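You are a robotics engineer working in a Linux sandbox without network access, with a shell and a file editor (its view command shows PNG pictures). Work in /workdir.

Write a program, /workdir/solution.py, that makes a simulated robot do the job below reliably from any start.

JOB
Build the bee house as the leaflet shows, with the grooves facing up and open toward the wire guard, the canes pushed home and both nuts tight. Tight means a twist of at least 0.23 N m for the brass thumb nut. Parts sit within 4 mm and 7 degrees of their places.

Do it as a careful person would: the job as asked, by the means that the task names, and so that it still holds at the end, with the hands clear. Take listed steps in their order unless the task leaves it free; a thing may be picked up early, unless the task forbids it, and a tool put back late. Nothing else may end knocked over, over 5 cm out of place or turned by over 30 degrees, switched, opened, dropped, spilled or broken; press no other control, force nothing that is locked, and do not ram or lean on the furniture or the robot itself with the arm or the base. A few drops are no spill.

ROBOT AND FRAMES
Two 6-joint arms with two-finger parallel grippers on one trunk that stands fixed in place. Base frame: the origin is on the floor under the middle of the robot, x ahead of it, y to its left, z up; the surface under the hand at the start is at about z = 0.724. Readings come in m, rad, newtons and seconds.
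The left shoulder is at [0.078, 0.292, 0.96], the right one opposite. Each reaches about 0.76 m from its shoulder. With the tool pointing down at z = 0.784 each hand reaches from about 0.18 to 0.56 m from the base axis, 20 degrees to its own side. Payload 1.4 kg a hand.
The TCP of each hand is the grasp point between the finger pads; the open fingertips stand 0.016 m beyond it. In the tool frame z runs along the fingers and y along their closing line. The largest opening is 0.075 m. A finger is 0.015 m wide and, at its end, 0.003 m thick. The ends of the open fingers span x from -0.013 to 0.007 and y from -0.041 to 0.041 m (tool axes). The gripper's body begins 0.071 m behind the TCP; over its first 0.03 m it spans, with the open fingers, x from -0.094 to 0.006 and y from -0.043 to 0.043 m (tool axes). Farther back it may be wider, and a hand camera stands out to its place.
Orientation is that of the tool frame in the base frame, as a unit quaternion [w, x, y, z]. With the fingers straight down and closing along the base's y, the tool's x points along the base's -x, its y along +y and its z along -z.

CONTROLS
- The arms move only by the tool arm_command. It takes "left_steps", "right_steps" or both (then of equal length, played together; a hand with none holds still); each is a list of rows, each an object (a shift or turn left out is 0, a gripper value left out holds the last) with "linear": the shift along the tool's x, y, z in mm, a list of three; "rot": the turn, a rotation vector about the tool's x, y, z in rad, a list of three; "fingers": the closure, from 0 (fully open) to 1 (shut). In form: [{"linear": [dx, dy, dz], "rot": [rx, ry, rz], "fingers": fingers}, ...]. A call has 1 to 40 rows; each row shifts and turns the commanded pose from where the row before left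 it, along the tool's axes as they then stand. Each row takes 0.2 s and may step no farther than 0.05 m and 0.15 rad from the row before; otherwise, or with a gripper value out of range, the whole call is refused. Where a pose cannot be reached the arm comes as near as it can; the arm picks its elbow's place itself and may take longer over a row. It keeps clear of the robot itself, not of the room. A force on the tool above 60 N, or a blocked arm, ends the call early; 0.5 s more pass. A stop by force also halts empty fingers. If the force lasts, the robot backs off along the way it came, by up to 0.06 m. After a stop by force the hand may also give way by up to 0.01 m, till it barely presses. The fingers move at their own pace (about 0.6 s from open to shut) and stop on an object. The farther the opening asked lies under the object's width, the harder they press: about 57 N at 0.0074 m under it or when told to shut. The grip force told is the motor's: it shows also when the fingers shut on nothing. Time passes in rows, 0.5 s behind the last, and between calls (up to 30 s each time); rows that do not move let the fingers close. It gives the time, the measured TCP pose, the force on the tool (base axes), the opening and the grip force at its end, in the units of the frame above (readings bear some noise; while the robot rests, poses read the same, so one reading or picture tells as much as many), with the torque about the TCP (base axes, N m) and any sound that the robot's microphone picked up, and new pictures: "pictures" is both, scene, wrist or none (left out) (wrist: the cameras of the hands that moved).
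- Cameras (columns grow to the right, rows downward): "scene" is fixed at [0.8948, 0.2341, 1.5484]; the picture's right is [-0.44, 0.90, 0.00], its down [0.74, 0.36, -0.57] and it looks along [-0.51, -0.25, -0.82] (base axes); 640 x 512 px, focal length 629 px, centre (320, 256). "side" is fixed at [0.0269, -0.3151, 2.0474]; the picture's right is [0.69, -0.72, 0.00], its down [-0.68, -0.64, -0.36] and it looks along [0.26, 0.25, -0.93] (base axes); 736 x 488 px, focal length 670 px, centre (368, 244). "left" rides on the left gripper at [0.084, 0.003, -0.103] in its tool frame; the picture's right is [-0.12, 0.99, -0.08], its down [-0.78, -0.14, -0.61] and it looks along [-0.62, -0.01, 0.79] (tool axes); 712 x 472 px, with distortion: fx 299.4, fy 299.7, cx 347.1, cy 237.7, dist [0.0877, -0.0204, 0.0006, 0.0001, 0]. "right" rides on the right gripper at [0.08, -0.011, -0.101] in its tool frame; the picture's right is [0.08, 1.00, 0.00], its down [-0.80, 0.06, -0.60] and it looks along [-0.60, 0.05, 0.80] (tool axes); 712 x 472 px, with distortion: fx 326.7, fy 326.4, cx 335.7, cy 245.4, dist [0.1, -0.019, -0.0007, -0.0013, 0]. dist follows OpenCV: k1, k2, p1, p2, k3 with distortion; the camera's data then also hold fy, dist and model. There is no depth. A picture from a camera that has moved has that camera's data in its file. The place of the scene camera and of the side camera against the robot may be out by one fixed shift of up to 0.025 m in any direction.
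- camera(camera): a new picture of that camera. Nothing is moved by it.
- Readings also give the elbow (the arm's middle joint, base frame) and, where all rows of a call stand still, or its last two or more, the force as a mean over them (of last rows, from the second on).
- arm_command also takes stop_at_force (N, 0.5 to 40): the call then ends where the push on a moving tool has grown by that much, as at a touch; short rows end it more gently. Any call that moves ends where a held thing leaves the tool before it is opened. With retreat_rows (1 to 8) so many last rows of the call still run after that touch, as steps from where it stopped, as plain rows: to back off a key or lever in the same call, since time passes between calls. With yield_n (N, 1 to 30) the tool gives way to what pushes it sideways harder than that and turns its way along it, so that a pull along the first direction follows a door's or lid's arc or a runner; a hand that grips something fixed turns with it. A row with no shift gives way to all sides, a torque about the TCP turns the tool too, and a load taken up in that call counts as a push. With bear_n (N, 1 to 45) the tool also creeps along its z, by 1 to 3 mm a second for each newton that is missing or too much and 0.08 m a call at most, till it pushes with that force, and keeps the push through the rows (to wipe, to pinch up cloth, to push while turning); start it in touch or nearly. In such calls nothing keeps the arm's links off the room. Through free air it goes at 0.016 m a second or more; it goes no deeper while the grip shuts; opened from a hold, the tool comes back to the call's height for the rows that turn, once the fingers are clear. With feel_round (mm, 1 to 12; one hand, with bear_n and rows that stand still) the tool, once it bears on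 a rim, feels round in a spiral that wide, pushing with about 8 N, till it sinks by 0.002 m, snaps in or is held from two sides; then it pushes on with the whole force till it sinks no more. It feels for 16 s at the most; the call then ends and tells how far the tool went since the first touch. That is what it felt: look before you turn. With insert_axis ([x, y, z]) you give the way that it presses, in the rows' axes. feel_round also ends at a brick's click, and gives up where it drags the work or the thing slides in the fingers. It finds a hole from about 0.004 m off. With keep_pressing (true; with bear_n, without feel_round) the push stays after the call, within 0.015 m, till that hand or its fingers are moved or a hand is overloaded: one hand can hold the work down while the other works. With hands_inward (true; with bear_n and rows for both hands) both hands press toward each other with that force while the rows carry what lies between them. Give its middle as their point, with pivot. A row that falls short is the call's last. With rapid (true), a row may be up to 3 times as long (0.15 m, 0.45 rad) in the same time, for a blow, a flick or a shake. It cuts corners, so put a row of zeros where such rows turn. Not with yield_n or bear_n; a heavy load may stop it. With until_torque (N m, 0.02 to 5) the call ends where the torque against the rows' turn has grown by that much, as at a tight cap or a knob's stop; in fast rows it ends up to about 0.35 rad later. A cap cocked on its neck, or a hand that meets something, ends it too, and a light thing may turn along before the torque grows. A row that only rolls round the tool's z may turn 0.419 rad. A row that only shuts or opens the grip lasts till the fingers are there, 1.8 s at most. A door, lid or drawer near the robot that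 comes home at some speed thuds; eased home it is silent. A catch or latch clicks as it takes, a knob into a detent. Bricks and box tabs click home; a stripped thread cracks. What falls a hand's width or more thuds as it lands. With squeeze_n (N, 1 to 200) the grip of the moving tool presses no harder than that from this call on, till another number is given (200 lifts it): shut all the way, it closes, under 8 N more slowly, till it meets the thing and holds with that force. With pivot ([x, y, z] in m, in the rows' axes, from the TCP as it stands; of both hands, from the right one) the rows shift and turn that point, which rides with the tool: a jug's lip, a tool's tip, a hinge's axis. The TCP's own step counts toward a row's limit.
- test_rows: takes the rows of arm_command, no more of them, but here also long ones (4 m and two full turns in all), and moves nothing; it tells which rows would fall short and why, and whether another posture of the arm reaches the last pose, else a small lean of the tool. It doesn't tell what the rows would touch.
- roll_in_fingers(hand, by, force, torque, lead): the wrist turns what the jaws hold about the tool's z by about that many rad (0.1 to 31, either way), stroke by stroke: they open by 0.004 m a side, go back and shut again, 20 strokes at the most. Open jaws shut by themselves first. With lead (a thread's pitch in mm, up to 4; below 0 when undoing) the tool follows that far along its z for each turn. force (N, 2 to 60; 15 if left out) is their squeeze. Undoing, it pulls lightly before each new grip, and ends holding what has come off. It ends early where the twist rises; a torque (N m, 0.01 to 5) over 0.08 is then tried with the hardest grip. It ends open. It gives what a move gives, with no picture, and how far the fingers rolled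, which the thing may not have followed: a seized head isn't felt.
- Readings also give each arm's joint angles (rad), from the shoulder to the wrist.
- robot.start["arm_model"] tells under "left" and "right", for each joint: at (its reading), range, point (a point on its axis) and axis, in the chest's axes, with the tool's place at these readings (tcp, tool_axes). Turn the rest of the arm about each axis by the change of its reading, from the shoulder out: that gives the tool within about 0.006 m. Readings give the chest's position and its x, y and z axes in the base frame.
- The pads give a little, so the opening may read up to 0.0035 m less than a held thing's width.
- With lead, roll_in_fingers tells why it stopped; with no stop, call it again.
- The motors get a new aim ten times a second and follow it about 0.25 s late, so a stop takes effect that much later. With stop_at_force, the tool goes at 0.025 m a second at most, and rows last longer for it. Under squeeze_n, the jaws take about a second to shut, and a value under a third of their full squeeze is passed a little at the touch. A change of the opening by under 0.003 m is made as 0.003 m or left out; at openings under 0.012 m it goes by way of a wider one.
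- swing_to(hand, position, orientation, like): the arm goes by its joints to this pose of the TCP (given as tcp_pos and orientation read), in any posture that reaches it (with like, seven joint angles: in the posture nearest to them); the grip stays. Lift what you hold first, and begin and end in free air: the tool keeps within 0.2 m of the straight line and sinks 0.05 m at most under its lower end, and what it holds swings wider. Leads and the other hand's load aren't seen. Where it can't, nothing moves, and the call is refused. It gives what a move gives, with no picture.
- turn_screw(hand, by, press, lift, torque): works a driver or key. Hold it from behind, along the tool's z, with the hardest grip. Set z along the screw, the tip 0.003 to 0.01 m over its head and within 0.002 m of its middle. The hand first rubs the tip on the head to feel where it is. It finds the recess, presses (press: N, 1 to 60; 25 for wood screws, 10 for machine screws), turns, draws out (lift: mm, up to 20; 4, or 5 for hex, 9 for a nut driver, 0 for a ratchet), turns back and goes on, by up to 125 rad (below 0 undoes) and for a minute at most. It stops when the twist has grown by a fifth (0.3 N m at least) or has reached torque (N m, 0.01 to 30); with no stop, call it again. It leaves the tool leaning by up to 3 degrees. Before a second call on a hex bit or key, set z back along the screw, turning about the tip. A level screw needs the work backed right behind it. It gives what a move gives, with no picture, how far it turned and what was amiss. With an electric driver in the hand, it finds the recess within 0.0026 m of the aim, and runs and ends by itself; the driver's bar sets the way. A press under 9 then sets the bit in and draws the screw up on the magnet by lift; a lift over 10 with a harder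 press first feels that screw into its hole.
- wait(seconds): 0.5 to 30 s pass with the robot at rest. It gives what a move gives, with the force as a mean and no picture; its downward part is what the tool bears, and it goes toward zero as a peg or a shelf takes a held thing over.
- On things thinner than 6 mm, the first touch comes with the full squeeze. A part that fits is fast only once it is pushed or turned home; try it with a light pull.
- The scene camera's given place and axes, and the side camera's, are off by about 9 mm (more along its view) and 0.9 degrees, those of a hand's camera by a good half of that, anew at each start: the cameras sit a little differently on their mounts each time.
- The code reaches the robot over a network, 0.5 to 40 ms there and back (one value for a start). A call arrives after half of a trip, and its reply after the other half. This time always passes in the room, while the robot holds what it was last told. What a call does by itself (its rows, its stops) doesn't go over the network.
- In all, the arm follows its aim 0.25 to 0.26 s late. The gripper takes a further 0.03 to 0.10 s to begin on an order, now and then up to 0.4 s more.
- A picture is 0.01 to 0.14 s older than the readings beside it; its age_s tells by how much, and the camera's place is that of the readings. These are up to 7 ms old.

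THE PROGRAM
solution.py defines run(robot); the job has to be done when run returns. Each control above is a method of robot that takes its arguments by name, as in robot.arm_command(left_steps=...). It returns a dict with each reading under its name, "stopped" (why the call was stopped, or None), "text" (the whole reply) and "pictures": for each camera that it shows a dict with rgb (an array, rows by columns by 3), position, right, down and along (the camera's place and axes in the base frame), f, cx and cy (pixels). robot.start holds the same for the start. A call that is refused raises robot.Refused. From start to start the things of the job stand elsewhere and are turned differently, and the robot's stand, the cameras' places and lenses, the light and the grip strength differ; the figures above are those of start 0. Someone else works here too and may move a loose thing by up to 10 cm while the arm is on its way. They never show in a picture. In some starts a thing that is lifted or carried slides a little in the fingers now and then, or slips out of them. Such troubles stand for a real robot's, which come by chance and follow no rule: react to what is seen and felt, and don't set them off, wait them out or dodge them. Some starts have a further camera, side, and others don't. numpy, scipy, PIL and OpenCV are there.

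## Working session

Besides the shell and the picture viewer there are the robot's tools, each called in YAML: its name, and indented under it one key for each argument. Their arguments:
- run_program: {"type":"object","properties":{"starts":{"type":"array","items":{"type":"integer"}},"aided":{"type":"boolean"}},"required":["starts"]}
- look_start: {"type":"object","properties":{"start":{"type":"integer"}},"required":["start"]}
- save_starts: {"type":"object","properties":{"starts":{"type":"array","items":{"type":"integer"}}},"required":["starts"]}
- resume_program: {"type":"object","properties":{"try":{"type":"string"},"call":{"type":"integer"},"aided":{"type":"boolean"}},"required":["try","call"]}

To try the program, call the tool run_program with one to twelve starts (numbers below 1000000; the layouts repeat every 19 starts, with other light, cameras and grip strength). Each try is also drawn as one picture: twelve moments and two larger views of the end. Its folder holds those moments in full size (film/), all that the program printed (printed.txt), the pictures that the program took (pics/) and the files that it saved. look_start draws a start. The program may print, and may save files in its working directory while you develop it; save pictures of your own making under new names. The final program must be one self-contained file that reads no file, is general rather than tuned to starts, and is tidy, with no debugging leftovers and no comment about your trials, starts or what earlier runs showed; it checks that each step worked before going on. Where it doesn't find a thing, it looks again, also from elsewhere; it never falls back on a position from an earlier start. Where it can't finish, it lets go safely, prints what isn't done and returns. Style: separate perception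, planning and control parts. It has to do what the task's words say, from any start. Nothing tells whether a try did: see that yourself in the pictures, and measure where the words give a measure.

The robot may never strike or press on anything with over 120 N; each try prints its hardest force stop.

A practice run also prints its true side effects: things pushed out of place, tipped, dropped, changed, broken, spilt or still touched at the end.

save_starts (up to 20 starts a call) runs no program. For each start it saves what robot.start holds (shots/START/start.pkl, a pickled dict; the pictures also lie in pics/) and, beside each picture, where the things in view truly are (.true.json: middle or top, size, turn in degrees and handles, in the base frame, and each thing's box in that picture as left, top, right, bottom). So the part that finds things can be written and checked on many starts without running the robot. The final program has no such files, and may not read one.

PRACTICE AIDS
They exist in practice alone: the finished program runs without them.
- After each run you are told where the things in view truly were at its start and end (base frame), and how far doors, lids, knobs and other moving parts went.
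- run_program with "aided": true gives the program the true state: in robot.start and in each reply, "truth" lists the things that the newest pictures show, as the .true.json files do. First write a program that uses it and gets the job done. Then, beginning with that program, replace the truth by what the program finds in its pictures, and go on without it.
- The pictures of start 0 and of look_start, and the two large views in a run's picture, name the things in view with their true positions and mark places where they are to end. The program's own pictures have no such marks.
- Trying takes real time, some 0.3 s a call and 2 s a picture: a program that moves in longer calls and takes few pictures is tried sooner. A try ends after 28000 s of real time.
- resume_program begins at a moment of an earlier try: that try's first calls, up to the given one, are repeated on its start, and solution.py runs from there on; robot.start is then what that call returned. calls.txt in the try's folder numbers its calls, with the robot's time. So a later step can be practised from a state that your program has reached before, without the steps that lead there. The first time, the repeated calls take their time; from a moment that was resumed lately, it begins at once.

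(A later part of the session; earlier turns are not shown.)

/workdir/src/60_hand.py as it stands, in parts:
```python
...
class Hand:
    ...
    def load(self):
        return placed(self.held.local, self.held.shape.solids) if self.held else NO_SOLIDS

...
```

run_program:
  starts: [225,226,227,228,229,230,231,232,233,234]
  aided: false

```text
start 225: the program ran to its end; ended at 1445 s after 548 calls; force stops 0; side effects: none; picture: runs/084_start225/film.png
truly, at the start (base frame, m): bee house floor middle [0.42, -0.089, 0.785], turned -85.0 degrees; pale nest tray middle [0.3, -0.166, 0.73], turned -173.0 degrees; pale nest tray middle [0.225, -0.429, 0.73], turned 152.0 degrees; pale nest tray middle [0.269, -0.009, 0.73], turned 122.0 degrees; dark nest tray middle [0.211, -0.126, 0.73], turned 143.0 degrees; dark nest tray middle [0.232, 0.305, 0.73], turned -136.0 degrees; dark nest tray middle [0.235, -0.3, 0.73], turned -58.0 degrees; cane block middle [0.211, 0.15, 0.734], turned -80.0 degrees; cane block middle [0.228, 0.063, 0.734], turned -81.0 degrees; bamboo cane middle [0.428, 0.32, 0.734], turned -90.0 degrees; bamboo cane middle [0.428, 0.289, 0.734], turned -90.0 degrees; bamboo cane middle [0.428, 0.255, 0.734], turned -90.0 degrees; bamboo cane middle [0.428, 0.224, 0.734], turned -90.0 degrees; short wall middle [0.424, -0.23, 0.773], turned 0.0 degrees; long wall middle [0.424, -0.258, 0.773], turned 0.0 degrees; short wall middle [0.424, -0.286, 0.773], turned 0.0 degrees
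truly, at the end (base frame, m): bee house floor middle [0.374, -0.073, 0.785], turned -97.0 degrees; pale nest tray middle [0.382, -0.039, 0.756], turned -97.0 degrees; pale nest tray middle [0.381, -0.039, 0.788], turned -98.0 degrees; pale nest tray middle [0.382, -0.04, 0.772], turned -97.0 degrees; dark nest tray middle [0.373, -0.108, 0.772], turned -97.0 degrees; dark nest tray middle [0.373, -0.108, 0.756], turned -97.0 degrees; dark nest tray middle [0.373, -0.108, 0.788], turned -98.0 degrees; cane block middle [0.382, -0.039, 0.808], turned -98.0 degrees; cane block middle [0.373, -0.107, 0.808], turned -96.0 degrees; bamboo cane middle [0.366, -0.119, 0.807], turned -96.0 degrees; bamboo cane middle [0.374, -0.051, 0.807], turned -99.0 degrees; bamboo cane middle [0.369, -0.095, 0.808], turned -96.0 degrees; bamboo cane middle [0.378, -0.026, 0.807], turned -98.0 degrees; short wall middle [0.378, -0.073, 0.779], turned -7.0 degrees; long wall middle [0.435, -0.081, 0.779], turned 83.0 degrees; short wall middle [0.386, -0.005, 0.779], turned -7.0 degrees
The bee house is built and both nuts are tight.

start 226: the program ran to its end; ended at 1364 s after 500 calls; force stops 0; side effects: none; picture: runs/084_start226/film.png
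truly, at the start (base frame, m): bee house floor middle [0.477, -0.052, 0.787], turned -106.0 degrees; pale nest tray middle [0.244, -0.427, 0.732], turned -8.0 degrees; pale nest tray middle [0.333, 0.303, 0.732], turned 69.0 degrees; pale nest tray middle [0.321, 0.19, 0.732], turned 80.0 degrees; dark nest tray middle [0.256, -0.186, 0.732], turned 90.0 degrees; dark nest tray middle [0.282, 0.032, 0.732], turned -68.0 degrees; dark nest tray middle [0.311, -0.08, 0.732], turned -80.0 degrees; cane block middle [0.307, 0.115, 0.736], turned 85.0 degrees; cane block middle [0.236, -0.302, 0.736], turned -156.0 degrees; bamboo cane middle [0.53, 0.362, 0.735], turned -98.0 degrees; bamboo cane middle [0.526, 0.332, 0.735], turned -98.0 degrees; bamboo cane middle [0.521, 0.299, 0.735], turned -98.0 degrees; bamboo cane middle [0.502, 0.27, 0.735], turned -99.0 degrees; short wall middle [0.451, -0.181, 0.775], turned -8.0 degrees; long wall middle [0.447, -0.209, 0.775], turned -8.0 degrees; short wall middle [0.444, -0.237, 0.775], turned -8.0 degrees
truly, at the end (base frame, m): bee house floor middle [0.378, -0.027, 0.787], turned -90.0 degrees; pale nest tray middle [0.382, 0.007, 0.79], turned -91.0 degrees; pale nest tray middle [0.382, 0.006, 0.774], turned -91.0 degrees; pale nest tray middle [0.382, 0.007, 0.758], turned -91.0 degrees; dark nest tray middle [0.381, -0.062, 0.79], turned -90.0 degrees; dark nest tray middle [0.381, -0.062, 0.774], turned -91.0 degrees; dark nest tray middle [0.381, -0.062, 0.758], turned -90.0 degrees; cane block middle [0.381, -0.062, 0.81], turned -89.0 degrees; cane block middle [0.382, 0.007, 0.81], turned -91.0 degrees; bamboo cane middle [0.374, -0.005, 0.809], turned -92.0 degrees; bamboo cane middle [0.375, -0.049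, 0.809], turned -90.0 degrees; bamboo cane middle [0.375, -0.074, 0.809], turned -90.0 degrees; bamboo cane middle [0.376, 0.02, 0.809], turned -92.0 degrees; short wall middle [0.381, -0.096, 0.78], turned 0.0 degrees; long wall middle [0.44, -0.028, 0.781], turned 89.0 degrees; short wall middle [0.382, 0.042, 0.78], turned 0.0 degrees
The bee house is built and both nuts are tight.

start 227: the program ran to its end; ended at 1230 s after 467 calls; force stops 0; side effects: none; picture: runs/084_start227/film.png
truly, at the start (base frame, m): bee house floor middle [0.534, -0.028, 0.78], turned -78.0 degrees; pale nest tray middle [0.316, -0.095, 0.725], turned -98.0 degrees; pale nest tray middle [0.364, -0.227, 0.725], turned 1.0 degrees; pale nest tray middle [0.343, 0.372, 0.725], turned -12.0 degrees; dark nest tray middle [0.308, 0.247, 0.725], turned -88.0 degrees; dark nest tray middle [0.327, -0.335, 0.725], turned -70.0 degrees; dark nest tray middle [0.292, 0.071, 0.725], turned -86.0 degrees; cane block middle [0.362, 0.0, 0.729], turned -94.0 degrees; cane block middle [0.342, -0.45, 0.729], turned -19.0 degrees; bamboo cane middle [0.485, 0.399, 0.729], turned -86.0 degrees; bamboo cane middle [0.487, 0.369, 0.729], turned -86.0 degrees; bamboo cane middle [0.489, 0.336, 0.729], turned -86.0 degrees; bamboo cane middle [0.501, 0.285, 0.729], turned -86.0 degrees; short wall middle [0.516, -0.149, 0.768], turned 4.0 degrees; long wall middle [0.518, -0.177, 0.768], turned 4.0 degrees; short wall middle [0.52, -0.205, 0.768], turned 4.0 degrees
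truly, at the end (base frame, m): bee house floor middle [0.373, -0.011, 0.78], turned -90.0 degrees; pale nest tray middle [0.376, 0.024, 0.783], turned -90.0 degrees; pale nest tray middle [0.377, 0.024, 0.751], turned -90.0 degrees; pale nest tray middle [0.377, 0.023, 0.767], turned -90.0 degrees; dark nest tray middle [0.377, -0.046, 0.767], turned -90.0 degrees; dark nest tray middle [0.376, -0.045, 0.751], turned -90.0 degrees; dark nest tray middle [0.376, -0.045, 0.783], turned -89.0 degrees; cane block middle [0.377, -0.045, 0.803], turned -90.0 degrees; cane block middle [0.377, 0.024, 0.803], turned -91.0 degrees; bamboo cane middle [0.371, -0.033, 0.802], turned -90.0 degrees; bamboo cane middle [0.371, -0.058, 0.803], turned -90.0 degrees; bamboo cane middle [0.37, 0.011, 0.803], turned -91.0 degrees; short wall middle [0.376, -0.08, 0.774], turned 0.0 degrees; long wall middle [0.434, -0.011, 0.774], turned 90.0 degrees; short wall middle [0.377, 0.058, 0.774], turned 0.0 degrees; wire guard middle [0.312, -0.011, 0.774], turned 90.0 degrees
The bee house is built and both nuts are tight.

start 228: the program ran to its end; ended at 1340 s after 496 calls; force stops 0; side effects: none; picture: runs/084_start228/film.png
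truly, at the start (base frame, m): bee house floor middle [0.5, -0.059, 0.787], turned -98.0 degrees; pale nest tray middle [0.316, 0.156, 0.732], turned 76.0 degrees; pale nest tray middle [0.327, -0.199, 0.732], turned -89.0 degrees; pale nest tray middle [0.289, -0.282, 0.732], turned 76.0 degrees; dark nest tray middle [0.363, 0.223, 0.732], turned 82.0 degrees; dark nest tray middle [0.293, -0.372, 0.732], turned -112.0 degrees; dark nest tray middle [0.315, -0.006, 0.732], turned 48.0 degrees; cane block middle [0.321, -0.112, 0.736], turned 90.0 degrees; cane block middle [0.325, 0.085, 0.736], turned -110.0 degrees; bamboo cane middle [0.534, 0.351, 0.736], turned -93.0 degrees; bamboo cane middle [0.532, 0.321, 0.736], turned -93.0 degrees; bamboo cane middle [0.53, 0.288, 0.736], turned -93.0 degrees; bamboo cane middle [0.528, 0.256, 0.736], turned -93.0 degrees; short wall middle [0.496, -0.196, 0.775], turned -3.0 degrees; long wall middle [0.491, -0.28, 0.775], turned -3.0 degrees; short wall middle [0.493, -0.252, 0.775], turned -3.0 degrees
truly, at the end (base frame, m): bee house floor middle [0.386, -0.025, 0.787], turned -93.0 degrees; pale nest tray middle [0.392, 0.01, 0.774], turned -93.0 degrees; pale nest tray middle [0.391, 0.01, 0.758], turned -93.0 degrees; pale nest tray middle [0.391, 0.01, 0.79], turned -93.0 degrees; dark nest tray middle [0.388, -0.06, 0.774], turned -92.0 degrees; dark nest tray middle [0.387, -0.06, 0.79], turned -93.0 degrees; dark nest tray middle [0.388, -0.06, 0.758], turned -93.0 degrees; cane block middle [0.392, 0.009, 0.81], turned -92.0 degrees; cane block middle [0.387, -0.06, 0.81], turned -93.0 degrees; bamboo cane middle [0.385, -0.003, 0.809], turned -93.0 degrees; bamboo cane middle [0.386, 0.022, 0.809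], turned -93.0 degrees; bamboo cane middle [0.382, -0.047, 0.809], turned -92.0 degrees; bamboo cane middle [0.38, -0.072, 0.809], turned -93.0 degrees; short wall middle [0.386, -0.094, 0.781], turned -3.0 degrees; long wall middle [0.447, -0.028, 0.781], turned 87.0 degrees; short wall middle [0.393, 0.044, 0.781], turned -3.0 degrees
The bee house is built and both nuts are tight.

start 229: the program ran to its end; ended at 1459 s after 563 calls; force stops 0; side effects: none; picture: runs/084_start229/film.png
truly, at the start (base frame, m): bee house floor middle [0.513, -0.057, 0.777], turned -103.0 degrees; pale nest tray middle [0.431, 0.32, 0.722], turned -122.0 degrees; pale nest tray middle [0.394, 0.234, 0.722], turned 86.0 degrees; pale nest tray middle [0.297, -0.239, 0.722], turned 82.0 degrees; dark nest tray middle [0.291, -0.161, 0.722], turned 73.0 degrees; dark nest tray middle [0.265, -0.349, 0.722], turned 132.0 degrees; dark nest tray middle [0.367, 0.158, 0.722], turned 89.0 degrees; cane block middle [0.329, 0.079, 0.726], turned -79.0 degrees; cane block middle [0.337, -0.04, 0.726], turned -131.0 degrees; bamboo cane middle [0.634, 0.361, 0.726], turned -104.0 degrees; bamboo cane middle [0.629, 0.33, 0.726], turned -104.0 degrees; bamboo cane middle [0.618, 0.298, 0.726], turned -104.0 degrees; bamboo cane middle [0.611, 0.267, 0.726], turned -104.0 degrees; short wall middle [0.498, -0.172, 0.765], turned -14.0 degrees; long wall middle [0.491, -0.199, 0.765], turned -14.0 degrees; short wall middle [0.484, -0.226, 0.765], turned -14.0 degrees
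truly, at the end (base frame, m): bee house floor middle [0.379, -0.022, 0.777], turned -91.0 degrees; pale nest tray middle [0.382, 0.012, 0.748], turned -91.0 degrees; pale nest tray middle [0.382, 0.012, 0.764], turned -92.0 degrees; pale nest tray middle [0.382, 0.012, 0.78], turned -92.0 degrees; dark nest tray middle [0.382, -0.057, 0.764], turned -90.0 degrees; dark nest tray middle [0.381, -0.056, 0.78], turned -90.0 degrees; dark nest tray middle [0.381, -0.057, 0.748], turned -91.0 degrees; cane block middle [0.382, -0.056, 0.8], turned -90.0 degrees; bamboo cane middle [0.376, -0.045, 0.799], turned -89.0 degrees; bamboo cane middle [0.376, -0.069, 0.799], turned -90.0 degrees; bamboo cane middle [0.376, 0.0, 0.799], turned -91.0 degrees; bamboo cane middle [0.377, 0.025, 0.799], turned -92.0 degrees; short wall middle [0.382, -0.091, 0.771], turned 0.0 degrees; long wall middle [0.44, -0.022, 0.771], turned 89.0 degrees; short wall middle [0.382, -0.022, 0.771], turned -1.0 degrees; wire guard middle [0.318, -0.021, 0.771], turned 89.0 degrees
The bee house is built and both nuts are tight.

start 230: the program ran to its end; ended at 1302 s after 489 calls; force stops 0; side effects: none; picture: runs/084_start230/film.png
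truly, at the start (base frame, m): bee house floor middle [0.516, 0.009, 0.782], turned -80.0 degrees; pale nest tray middle [0.346, -0.227, 0.727], turned 95.0 degrees; pale nest tray middle [0.349, -0.127, 0.727], turned -167.0 degrees; pale nest tray middle [0.318, 0.066, 0.727], turned 104.0 degrees; dark nest tray middle [0.336, 0.239, 0.727], turned -116.0 degrees; dark nest tray middle [0.381, -0.301, 0.727], turned 96.0 degrees; dark nest tray middle [0.311, 0.346, 0.727], turned 106.0 degrees; cane block middle [0.37, 0.149, 0.731], turned -93.0 degrees; cane block middle [0.321, -0.027, 0.731], turned -101.0 degrees; bamboo cane middle [0.49, 0.431, 0.731], turned -85.0 degrees; bamboo cane middle [0.493, 0.401, 0.731], turned -85.0 degrees; bamboo cane middle [0.496, 0.367, 0.731], turned -85.0 degrees; bamboo cane middle [0.499, 0.335, 0.731], turned -85.0 degrees; short wall middle [0.537, -0.116, 0.77], turned 5.0 degrees; long wall middle [0.539, -0.144, 0.77], turned 5.0 degrees; short wall middle [0.542, -0.172, 0.77], turned 5.0 degrees
truly, at the end (base frame, m): bee house floor middle [0.383, -0.003, 0.782], turned -92.0 degrees; pale nest tray middle [0.388, 0.031, 0.785], turned -92.0 degrees; pale nest tray middle [0.388, 0.032, 0.753], turned -92.0 degrees; pale nest tray middle [0.388, 0.032, 0.769], turned -92.0 degrees; dark nest tray middle [0.385, -0.037, 0.753], turned -92.0 degrees; dark nest tray middle [0.386, -0.037, 0.785], turned -91.0 degrees; dark nest tray middle [0.386, -0.037, 0.769], turned -92.0 degrees; cane block middle [0.388, 0.032, 0.805], turned -91.0 degrees; cane block middle [0.385, -0.037, 0.805], turned -91.0 degrees; bamboo cane middle [0.382, 0.044, 0.804], turned -91.0 degrees; bamboo cane middle [0.382, 0.02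, 0.804], turned -91.0 degrees; bamboo cane middle [0.379, -0.049, 0.804], turned -91.0 degrees; bamboo cane middle [0.379, -0.024, 0.804], turned -91.0 degrees; short wall middle [0.389, 0.066, 0.776], turned -2.0 degrees; long wall middle [0.445, -0.004, 0.776], turned 88.0 degrees; short wall middle [0.387, -0.003, 0.776], turned -2.0 degrees
The bee house is built and both nuts are tight.

start 231: the program ran to its end; ended at 1380 s after 516 calls; force stops 0; side effects: none; picture: runs/084_start231/film.png
truly, at the start (base frame, m): bee house floor middle [0.468, -0.051, 0.788], turned -102.0 degrees; pale nest tray middle [0.29, 0.017, 0.733], turned -105.0 degrees; pale nest tray middle [0.263, -0.381, 0.733], turned 35.0 degrees; pale nest tray middle [0.272, 0.133, 0.733], turned -127.0 degrees; dark nest tray middle [0.322, 0.234, 0.733], turned 146.0 degrees; dark nest tray middle [0.273, -0.195, 0.733], turned 106.0 degrees; dark nest tray middle [0.247, -0.282, 0.733], turned -106.0 degrees; cane block middle [0.282, 0.388, 0.737], turned -102.0 degrees; cane block middle [0.241, -0.082, 0.737], turned 21.0 degrees; bamboo cane middle [0.475, 0.379, 0.737], turned -91.0 degrees; bamboo cane middle [0.474, 0.349, 0.737], turned -91.0 degrees; bamboo cane middle [0.473, 0.315, 0.737], turned -91.0 degrees; bamboo cane middle [0.461, 0.268, 0.737], turned -92.0 degrees; short wall middle [0.457, -0.17, 0.776], turned -1.0 degrees; long wall middle [0.455, -0.254, 0.776], turned -1.0 degrees; short wall middle [0.455, -0.226, 0.776], turned -1.0 degrees
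truly, at the end (base frame, m): bee house floor middle [0.376, -0.019, 0.788], turned -94.0 degrees; pale nest tray middle [0.382, 0.014, 0.759], turned -94.0 degrees; pale nest tray middle [0.382, 0.014, 0.791], turned -94.0 degrees; pale nest tray middle [0.381, 0.014, 0.775], turned -94.0 degrees; dark nest tray middle [0.376, -0.054, 0.759], turned -94.0 degrees; dark nest tray middle [0.376, -0.054, 0.791], turned -94.0 degrees; dark nest tray middle [0.377, -0.054, 0.775], turned -95.0 degrees; cane block middle [0.381, 0.015, 0.811], turned -93.0 degrees; cane block middle [0.376, -0.054, 0.811], turned -93.0 degrees; bamboo cane middle [0.376, 0.027, 0.811], turned -93.0 degrees; short wall middle [0.384, 0.049, 0.782], turned -4.0 degrees; long wall middle [0.437, -0.024, 0.782], turned 86.0 degrees; short wall middle [0.379, -0.019, 0.782], turned -4.0 degrees; wire guard middle [0.316, -0.015, 0.782], turned 86.0 degrees; short wall middle [0.374, -0.088, 0.782], turned -4.0 degrees; red roof middle [0.373, -0.02, 0.841], turned -94.0 degrees
The bee house is built and both nuts are tight.

start 232: the program ran to its end; ended at 1406 s after 545 calls; force stops 0; side effects: none; picture: runs/084_start232/film.png
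truly, at the start (base frame, m): bee house floor middle [0.515, -0.153, 0.785], turned 69.0 degrees; pale nest tray middle [0.278, -0.396, 0.73], turned 12.0 degrees; pale nest tray middle [0.332, -0.164, 0.73], turned 64.0 degrees; pale nest tray middle [0.407, 0.264, 0.73], turned 124.0 degrees; dark nest tray middle [0.342, -0.08, 0.73], turned 90.0 degrees; dark nest tray middle [0.225, -0.514, 0.73], turned 1.0 degrees; dark nest tray middle [0.311, -0.271, 0.73], turned -76.0 degrees; cane block middle [0.384, 0.022, 0.734], turned 79.0 degrees; cane block middle [0.384, 0.117, 0.734], turned 78.0 degrees; bamboo cane middle [0.614, 0.233, 0.734], turned -103.0 degrees; bamboo cane middle [0.588, 0.208, 0.734], turned -103.0 degrees; bamboo cane middle [0.6, 0.171, 0.734], turned -103.0 degrees; bamboo cane middle [0.597, 0.139, 0.734], turned -104.0 degrees; short wall middle [0.484, -0.301, 0.773], turned -13.0 degrees; long wall middle [0.465, -0.382, 0.773], turned -13.0 degrees; short wall middle [0.471, -0.355, 0.773], turned -13.0 degrees
truly, at the end (base frame, m): bee house floor middle [0.345, -0.024, 0.785], turned -93.0 degrees; pale nest tray middle [0.35, 0.01, 0.756], turned -92.0 degrees; pale nest tray middle [0.35, 0.01, 0.772], turned -92.0 degrees; pale nest tray middle [0.351, 0.01, 0.788], turned -92.0 degrees; dark nest tray middle [0.347, -0.058, 0.772], turned -93.0 degrees; dark nest tray middle [0.348, -0.059, 0.756], turned -93.0 degrees; dark nest tray middle [0.347, -0.059, 0.788], turned -93.0 degrees; cane block middle [0.35, 0.01, 0.808], turned -92.0 degrees; cane block middle [0.348, -0.058, 0.808], turned -92.0 degrees; bamboo cane middle [0.344, -0.002, 0.808], turned -92.0 degrees; bamboo cane middle [0.345, 0.022, 0.808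], turned -91.0 degrees; bamboo cane middle [0.341, -0.046, 0.808], turned -92.0 degrees; bamboo cane middle [0.341, -0.07, 0.808], turned -93.0 degrees; short wall middle [0.349, -0.025, 0.779], turned -3.0 degrees; long wall middle [0.407, -0.027, 0.779], turned 87.0 degrees; short wall middle [0.346, -0.093, 0.779], turned -3.0 degrees
The bee house is built and both nuts are tight.

start 233: the program ran to its end; ended at 1420 s after 513 calls; force stops 0; side effects: none; picture: runs/084_start233/film.png
truly, at the start (base frame, m): bee house floor middle [0.431, -0.012, 0.778], turned 13.0 degrees; pale nest tray middle [0.282, -0.048, 0.723], turned 114.0 degrees; pale nest tray middle [0.241, -0.338, 0.723], turned 0.0 degrees; pale nest tray middle [0.225, 0.132, 0.723], turned -87.0 degrees; dark nest tray middle [0.229, 0.346, 0.723], turned -41.0 degrees; dark nest tray middle [0.261, -0.166, 0.723], turned 89.0 degrees; dark nest tray middle [0.384, -0.275, 0.723], turned -83.0 degrees; cane block middle [0.265, 0.062, 0.727], turned -95.0 degrees; cane block middle [0.228, 0.206, 0.727], turned -71.0 degrees; bamboo cane middle [0.414, 0.436, 0.727], turned -86.0 degrees; bamboo cane middle [0.416, 0.406, 0.727], turned -86.0 degrees; bamboo cane middle [0.425, 0.372, 0.727], turned -86.0 degrees; bamboo cane middle [0.421, 0.34, 0.727], turned -86.0 degrees; short wall middle [0.449, -0.112, 0.766], turned 4.0 degrees; long wall middle [0.451, -0.14, 0.766], turned 4.0 degrees; short wall middle [0.453, -0.168, 0.766], turned 4.0 degrees
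truly, at the end (base frame, m): bee house floor middle [0.373, -0.011, 0.778], turned -86.0 degrees; pale nest tray middle [0.374, 0.023, 0.765], turned -86.0 degrees; pale nest tray middle [0.375, 0.024, 0.749], turned -86.0 degrees; pale nest tray middle [0.374, 0.024, 0.781], turned -87.0 degrees; dark nest tray middle [0.379, -0.045, 0.781], turned -87.0 degrees; dark nest tray middle [0.378, -0.045, 0.749], turned -85.0 degrees; dark nest tray middle [0.378, -0.045, 0.765], turned -85.0 degrees; cane block middle [0.375, 0.024, 0.801], turned -86.0 degrees; cane block middle [0.379, -0.045, 0.801], turned -85.0 degrees; bamboo cane middle [0.368, 0.036, 0.8], turned -86.0 degrees; bamboo cane middle [0.372, -0.033, 0.8], turned -85.0 degrees; bamboo cane middle [0.374, -0.058, 0.8], turned -85.0 degrees; bamboo cane middle [0.369, 0.011, 0.8], turned -86.0 degrees; short wall middle [0.377, -0.011, 0.772], turned 4.0 degrees; long wall middle [0.435, -0.007, 0.772], turned 94.0 degrees; short wall middle [0.372, 0.058, 0.772], turned 4.0 degrees
The bee house is built and both nuts are tight.

start 234: the program ran to its end; ended at 1449 s after 578 calls; force stops 0; side effects: none; picture: runs/084_start234/film.png
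truly, at the start (base frame, m): bee house floor middle [0.522, 0.023, 0.778], turned -71.0 degrees; pale nest tray middle [0.371, -0.38, 0.723], turned 68.0 degrees; pale nest tray middle [0.334, -0.137, 0.723], turned -100.0 degrees; pale nest tray middle [0.373, -0.062, 0.723], turned -86.0 degrees; dark nest tray middle [0.356, 0.044, 0.723], turned 24.0 degrees; dark nest tray middle [0.33, 0.343, 0.723], turned 105.0 degrees; dark nest tray middle [0.359, -0.26, 0.723], turned -91.0 degrees; cane block middle [0.325, 0.183, 0.727], turned 106.0 degrees; cane block middle [0.632, 0.351, 0.727], turned -178.0 degrees; bamboo cane middle [0.466, 0.451, 0.727], turned -82.0 degrees; bamboo cane middle [0.47, 0.421, 0.727], turned -82.0 degrees; bamboo cane middle [0.475, 0.387, 0.727], turned -82.0 degrees; bamboo cane middle [0.49, 0.358, 0.727], turned -82.0 degrees; short wall middle [0.54, -0.093, 0.766], turned 8.0 degrees; long wall middle [0.552, -0.177, 0.766], turned -172.0 degrees; short wall middle [0.548, -0.149, 0.766], turned 8.0 degrees
truly, at the end (base frame, m): bee house floor middle [0.368, -0.002, 0.778], turned -93.0 degrees; pale nest tray middle [0.372, 0.033, 0.781], turned -94.0 degrees; pale nest tray middle [0.373, 0.033, 0.765], turned -92.0 degrees; pale nest tray middle [0.373, 0.033, 0.749], turned -92.0 degrees; dark nest tray middle [0.37, -0.036, 0.749], turned -92.0 degrees; dark nest tray middle [0.37, -0.036, 0.781], turned -92.0 degrees; dark nest tray middle [0.37, -0.036, 0.765], turned -92.0 degrees; cane block middle [0.369, -0.036, 0.801], turned -92.0 degrees; bamboo cane middle [0.366, 0.046, 0.801], turned -92.0 degrees; bamboo cane middle [0.366, 0.022, 0.801], turned -92.0 degrees; bamboo cane middle [0.363, -0.048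, 0.801], turned 87.0 degrees; bamboo cane middle [0.363, -0.023, 0.801], turned -92.0 degrees; short wall middle [0.375, 0.067, 0.772], turned -2.0 degrees; long wall middle [0.429, -0.004, 0.772], turned -93.0 degrees; short wall middle [0.368, -0.071, 0.772], turned -2.0 degrees; wire guard middle [0.308, 0.001, 0.772], turned -93.0 degrees
The bee house is built and both nuts are tight.
```

```bash
cd /workdir && cat ov && for s in 225 226 227 228 229 230 231 232 233 234; do echo "== $s"; cat runs/084_start$s/printed.txt | head -5; done; head -c 1500 runs/084_start225/calls.txt; ls runs/084_start225/film | head -20; cat tmp/snd.py | head -30
```

```text
#!/bin/bash
# ov RUN scale name...   (o0013_l, k0013_left ...)
cd /workdir; rm -f tmp/a.png; python3 - "$@" <<'P'
import sys,glob,cv2,numpy as np,tools
d=sorted(glob.glob(f'runs/{sys.argv[1]}*'))[-1];ims=[]
for n in sys.argv[3:]:
    n,*crop=n.split(':');im=cv2.imread(f'{d}/{n}.jpg')
    if n[0]=='k': im=cv2.resize(im[::-1,::-1] if 'scene' not in n else im,None,fx=2,fy=2,interpolation=cv2.INTER_CUBIC)
    if crop: x0,y0,x1,y1=map(int,crop);im=im[y0:y1,x0:x1]
    ims.append(im)
sc=float(sys.argv[2]);tools.montage(ims,min(len(ims),max(1,int(1900/(ims[0].shape[1]*sc)))),'tmp/a.png',sc)
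P
== 225
The bee house is built and both nuts are tight.
== 226
The bee house is built and both nuts are tight.
== 227
The bee house is built and both nuts are tight.
== 228
The bee house is built and both nuts are tight.
== 229
The bee house is built and both nuts are tight.
== 230
The bee house is built and both nuts are tight.
== 231
The bee house is built and both nuts are tight.
== 232
The bee house is built and both nuts are tight.
== 233
The bee house is built and both nuts are tight.
== 234
The bee house is built and both nuts are tight.
1 3.0 s arm_command
2 6.1 s arm_command
3 8.5 s arm_command
4 12.2 s arm_command
5 15.8 s arm_command
6 19.1 s arm_command
7 22.3 s arm_command
8 25.0 s arm_command
9 56.5 s arm_command
10 61.7 s arm_command
11 63.7 s arm_command
12 65.1 s arm_command
13 66.6 s arm_command
14 71.7 s arm_command
15 73.2 s arm_command
16 74.7 s arm_command
17 76.2 s arm_command
18 77.8 s arm_command
19 80.1 s arm_command
20 81.0 s arm_command
21 83.3 s arm_command
22 88.8 s arm_command
23 90.9 s arm_command
24 92.3 s arm_command
25 93.8 s arm_command
26 100.6 s arm_command
27 102.5 s arm_command
28 103.8 s arm_command
29 105.4 s arm_command
30 109.4 s arm_command
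31 115.4 s arm_command
32 117.3 s arm_command
33 118.7 s arm_command
34 120.3 s arm_command
35 124.8 s arm_command
36 126.3 s arm_command
37 127.9 s arm_command
38 129.2 s arm_command
39 130.7 s arm_command
40 132.8 s arm_command
41 133.9 s arm_command
42 136.2 s arm_command
43 139.9 s arm_command
44 147.1 s arm_command
45 148.9 s arm_command
46 150.3 s arm_command
47 151.9 s arm_command
48 160.1 s arm_command
49 161.6 s arm_command
50 163.1 s arm_command
51 164.7 s arm_command
52 166.2 s arm_command
53 168.1 s arm_command
54 169.0 s arm_command
55 171.1 s arm_command
56 175.7 s arm_command
57 177.8 s arm_command
58 179.2 s arm_command
59 180.7 s arm_command
60 189.5 s arm_command
61 192.8 s arm_command
62 194.3 s arm_command
63 195.9 s arm_command
64 197.2 s arm_command
65 198.7 s arm_command
66 200.6 s arm_command
67 201.5 s arm_comm00_0s.png
01_62s.png
02_101s.png
03_169s.png
04_240s.png
05_345s.png
06_481s.png
07_675s.png
08_900s.png
09_1111s.png
10_1299s.png
11_1445s.png
import sys,glob,pickle,re,collections
for d in sorted(sum([glob.glob(f'/workdir/runs/{a}*') for a in sys.argv[1:]],[])):
    L=pickle.load(open(d+'/rec.pkl','rb'))
    for i,(n,kw,r) in enumerate(L):
        t=r.get('text','') if isinstance(r,dict) else ''
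        m=[l for l in t.split('\n') if re.search('sound|heard|crack|thud|click|microphone',l,re.I)]
        if m or r.get('stopped'): print(d[-3:],i,[x[:90] for x in m],str(r.get('stopped'))[:90])
```

```bash
cd /workdir && python3 - <<'P'
import cv2,glob,numpy as np
for s in (225,):
    print(cv2.imread(f'runs/084_start{s}/film.png').shape, cv2.imread(sorted(glob.glob(f'runs/084_start{s}/film/*'))[-1]).shape)
P
for s in 225 226 227 228 229 230 231 232 233 234; do echo "== $s"; awk '{ $1="";$2="";$3=""; print }' runs/084_start$s/calls.txt | sort | uniq -c | cut -c1-200; done
```

```text
(1000, 1280, 3) (400, 640, 3)
== 225
    539    arm_command
      9    camera
== 226
    491    arm_command
      9    camera
== 227
    461    arm_command
      6    camera
== 228
    489    arm_command
      7    camera
== 229
    554    arm_command
      9    camera
== 230
    483    arm_command
      6    camera
== 231
    509    arm_command
      7    camera
== 232
    536    arm_command
      9    camera
== 233
    502    arm_command
     11    camera
== 234
    570    arm_command
      8    camera
```

View /workdir/runs/084_start231/film.png

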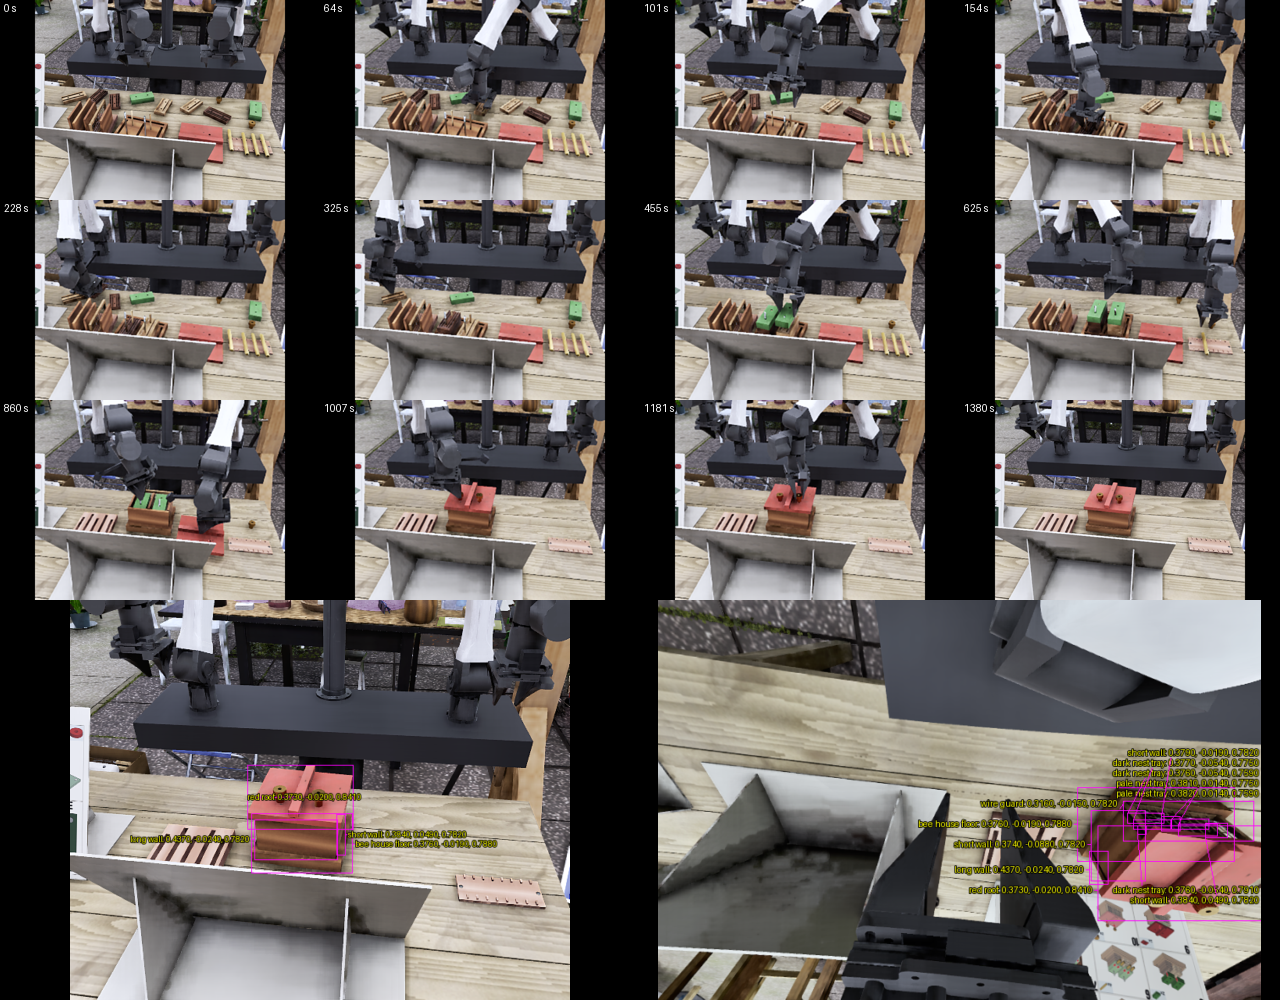

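```bash
cd /workdir && python3 - <<'P'
import cv2,glob,numpy as np,os,json
ims=[]
fl={225:(.374,-.073,.785),226:(.378,-.027,.787),227:(.373,-.011,.78),228:(.386,-.025,.787),229:(.379,-.022,.777),230:(.383,-.003,.782),231:(.376,-.019,.788),232:(.345,-.024,.785),233:(.373,-.011,.778),234:(.368,-.002,.778)}
for s,p in fl.items():
    fs=sorted(glob.glob(f'runs/084_start{s}/pics/*_scene.png'))
    f=fs[-1];j=json.load(open(f[:-4]+'.json'));im=cv2.imread(f)
    d=np.array(p)+[0,0,.02]-np.array(j['position'])
    z=d@j['along'];u=j['cx']+j['f']*(d@j['right'])/z;v=j['cy']+j['f']*(d@j['down'])/z
    r=int(j['f']*.12/z)
    c=cv2.getRectSubPix(im,(2*r,2*r),(u,v));c=cv2.resize(c,(380,380),interpolation=cv2.INTER_CUBIC)
    cv2.putText(c,f'{s} {os.path.basename(f)[:3]}',(5,20),0,.7,(0,255,255),2);ims.append(c)
    print(s,f,len(glob.glob(f'runs/084_start{s}/pics/*.png')),[os.path.basename(x) for x in sorted(glob.glob(f'runs/084_start{s}/pics/*.png'))[-4:]])
cv2.imwrite('tmp/a.png',np.vstack([np.hstack(ims[:5]),np.hstack(ims[5:])]))
ims=[]
for s in fl:
    im=cv2.imread(f'runs/084_start{s}/film.png')[600:,:640]
    cv2.putText(im,f'{s}',(5,20),0,.7,(0,255,255),2);ims.append(im[:,70:570] if 0 else im)
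ims+= [np.zeros_like(ims[0])]*2
cv2.imwrite('tmp/b.png',np.vstack([np.hstack(ims[i:i+3]) for i in (0,3,6,9)]))
P
```

```text
225 runs/084_start225/pics/000_scene.png 180 ['593_right.png', '595_right.png', '596_right.png', '603_right.png']
226 runs/084_start226/pics/000_scene.png 176 ['541_left.png', '544_right.png', '545_right.png', '552_right.png']
227 runs/084_start227/pics/000_scene.png 159 ['509_left.png', '512_right.png', '513_right.png', '518_right.png']
228 runs/084_start228/pics/000_scene.png 172 ['538_left.png', '541_right.png', '542_right.png', '549_right.png']
229 runs/084_start229/pics/000_scene.png 188 ['603_right.png', '604_right.png', '611_right.png', '616_right.png']
230 runs/084_start230/pics/000_scene.png 170 ['532_right.png', '536_left.png', '537_left.png', '544_left.png']
231 runs/084_start231/pics/000_scene.png 177 ['560_left.png', '563_right.png', '564_right.png', '570_right.png']
232 runs/084_start232/pics/000_scene.png 173 ['584_right.png', '585_right.png', '593_right.png', '599_right.png']
233 runs/084_start233/pics/000_scene.png 190 ['554_left.png', '558_right.png', '559_right.png', '566_right.png']
234 runs/084_start234/pics/000_scene.png 186 ['616_right.png', '617_right.png', '624_right.png', '633_right.png']
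```

View /workdir/tmp/b.png

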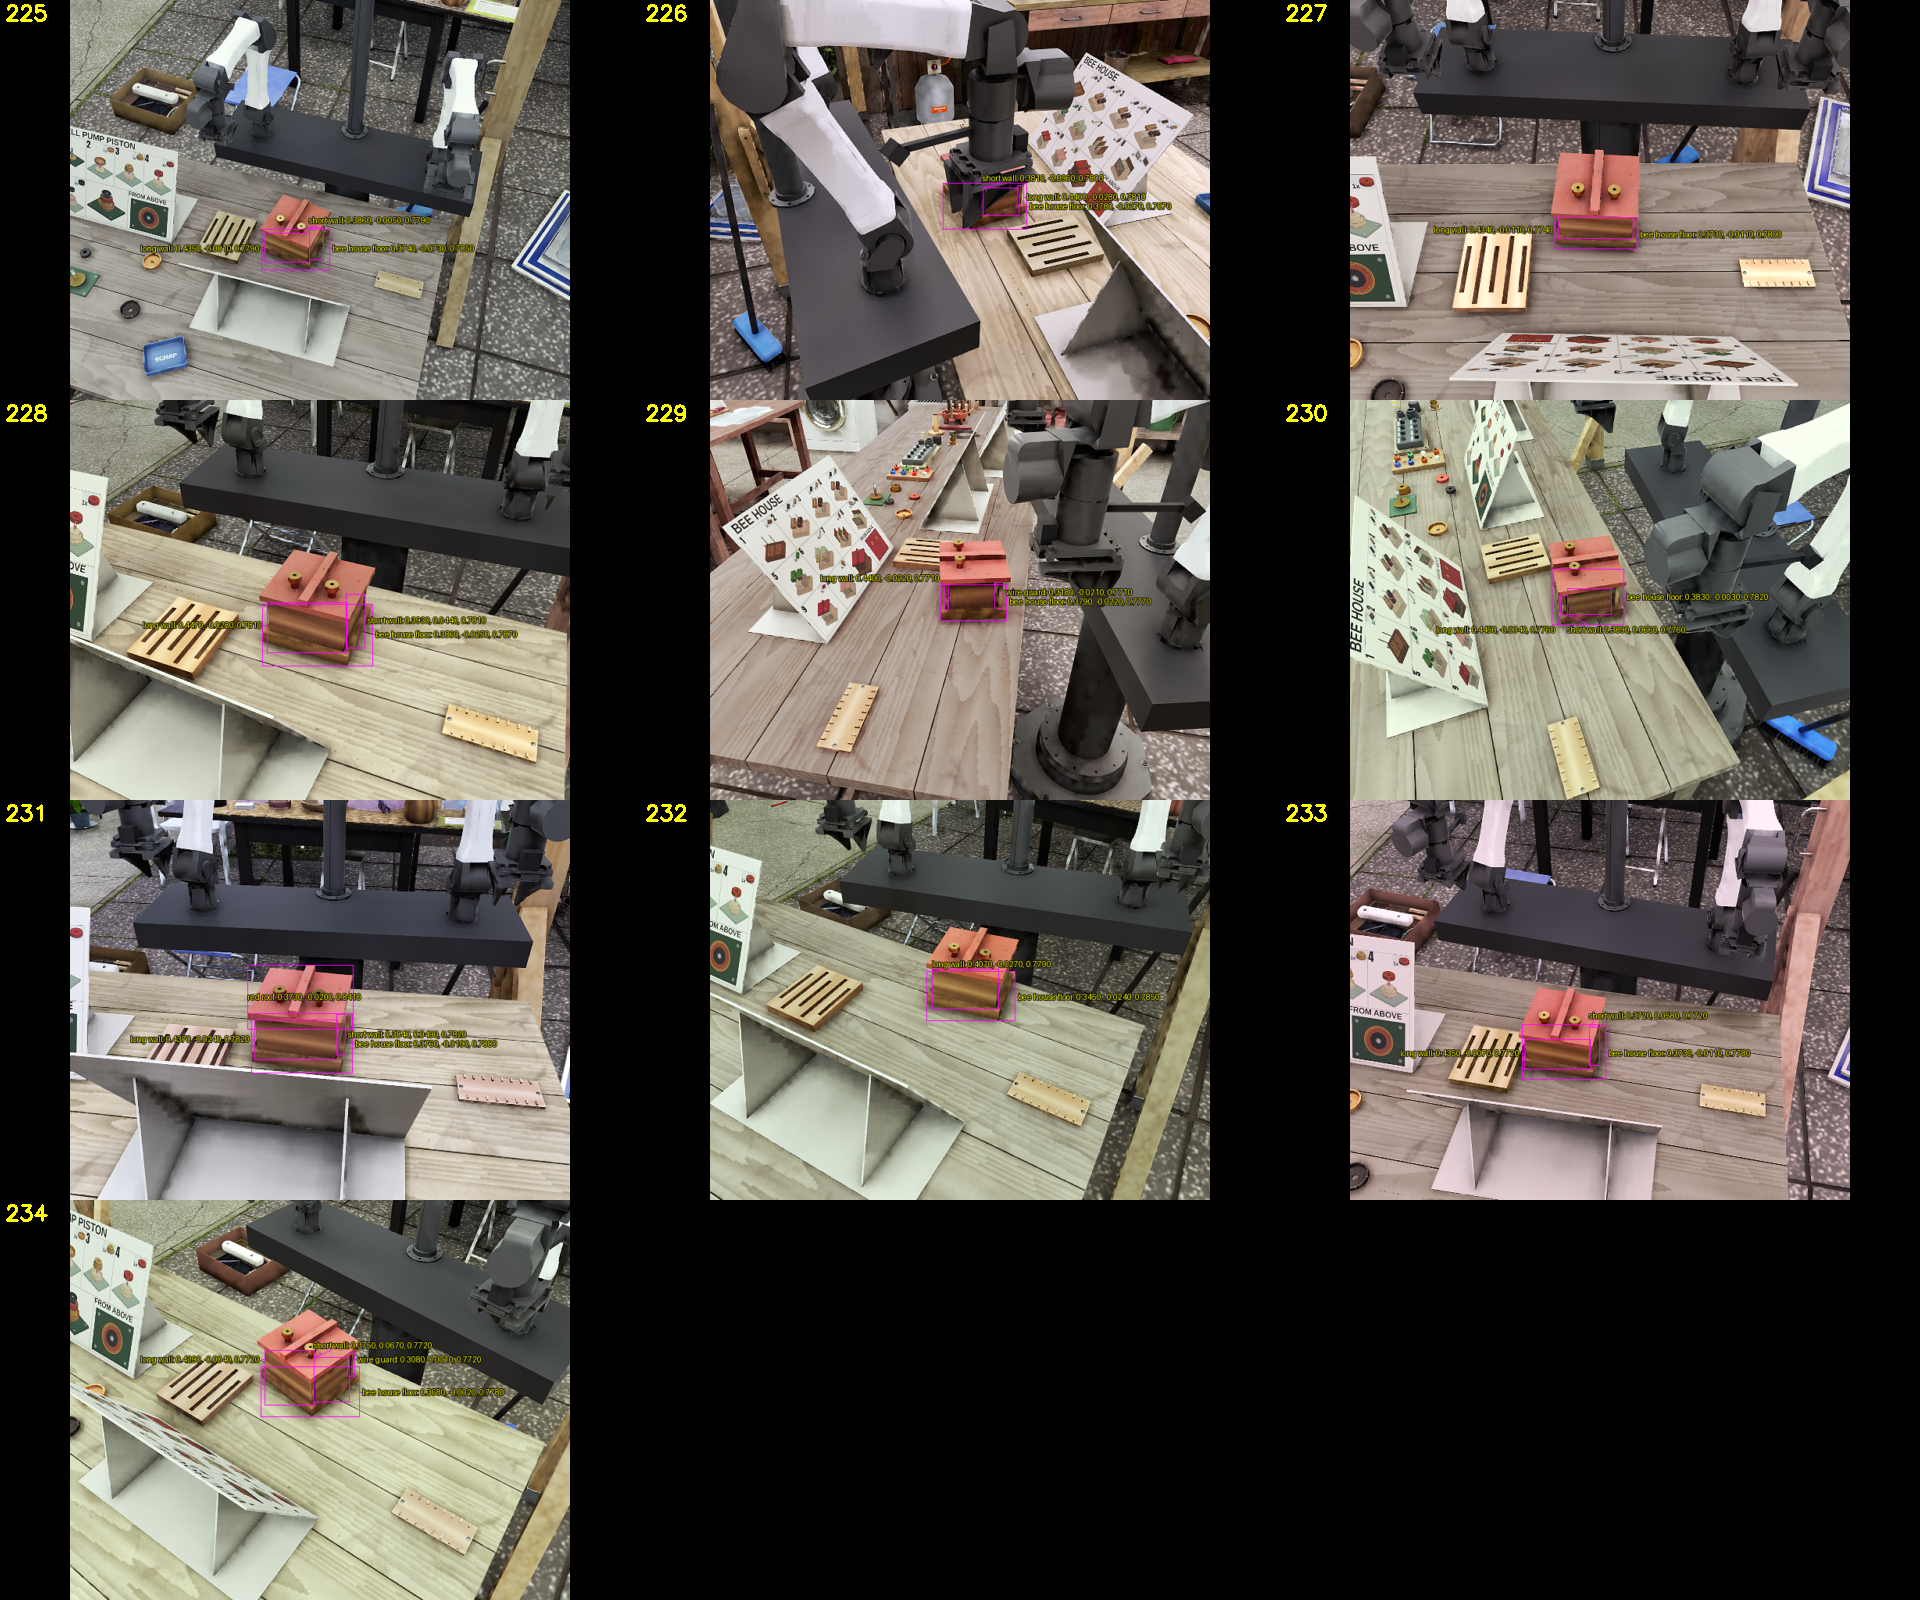

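```bash
cd /workdir && ls runs/084_start231 && python3 - <<'P'
import cv2,glob,numpy as np,os,json
ims=[]
for s in range(225,235):
    fs=sorted(glob.glob(f'runs/084_start{s}/pics/*.png'))
    f=fs[-1];im=cv2.resize(cv2.imread(f)[::-1,::-1],(475,315),interpolation=cv2.INTER_AREA)
    cv2.putText(im,f'{s} {os.path.basename(f)[:3]}',(5,20),0,.7,(0,255,255),2);ims.append(im)
ims+= [np.zeros_like(ims[0])]*2
cv2.imwrite('tmp/a.png',np.vstack([np.hstack(ims[i:i+4]) for i in (0,4,8)]))
for s in (231,):
    fs=sorted(glob.glob(f'runs/084_start{s}/pics/*.png'))
    ims=[]
    for f in fs[115:160]:
        im=cv2.resize(cv2.imread(f)[::-1,::-1],(210,140),interpolation=cv2.INTER_AREA)
        cv2.putText(im,os.path.basename(f)[:5],(5,15),0,.5,(0,255,255),2);ims.append(im)
    cv2.imwrite('tmp/b.png',np.vstack([np.hstack(ims[i:i+9]) for i in range(0,45,9)]))
P
```

```text
calls.txt
film
film.png
pics
printed.txt
solution.py
```

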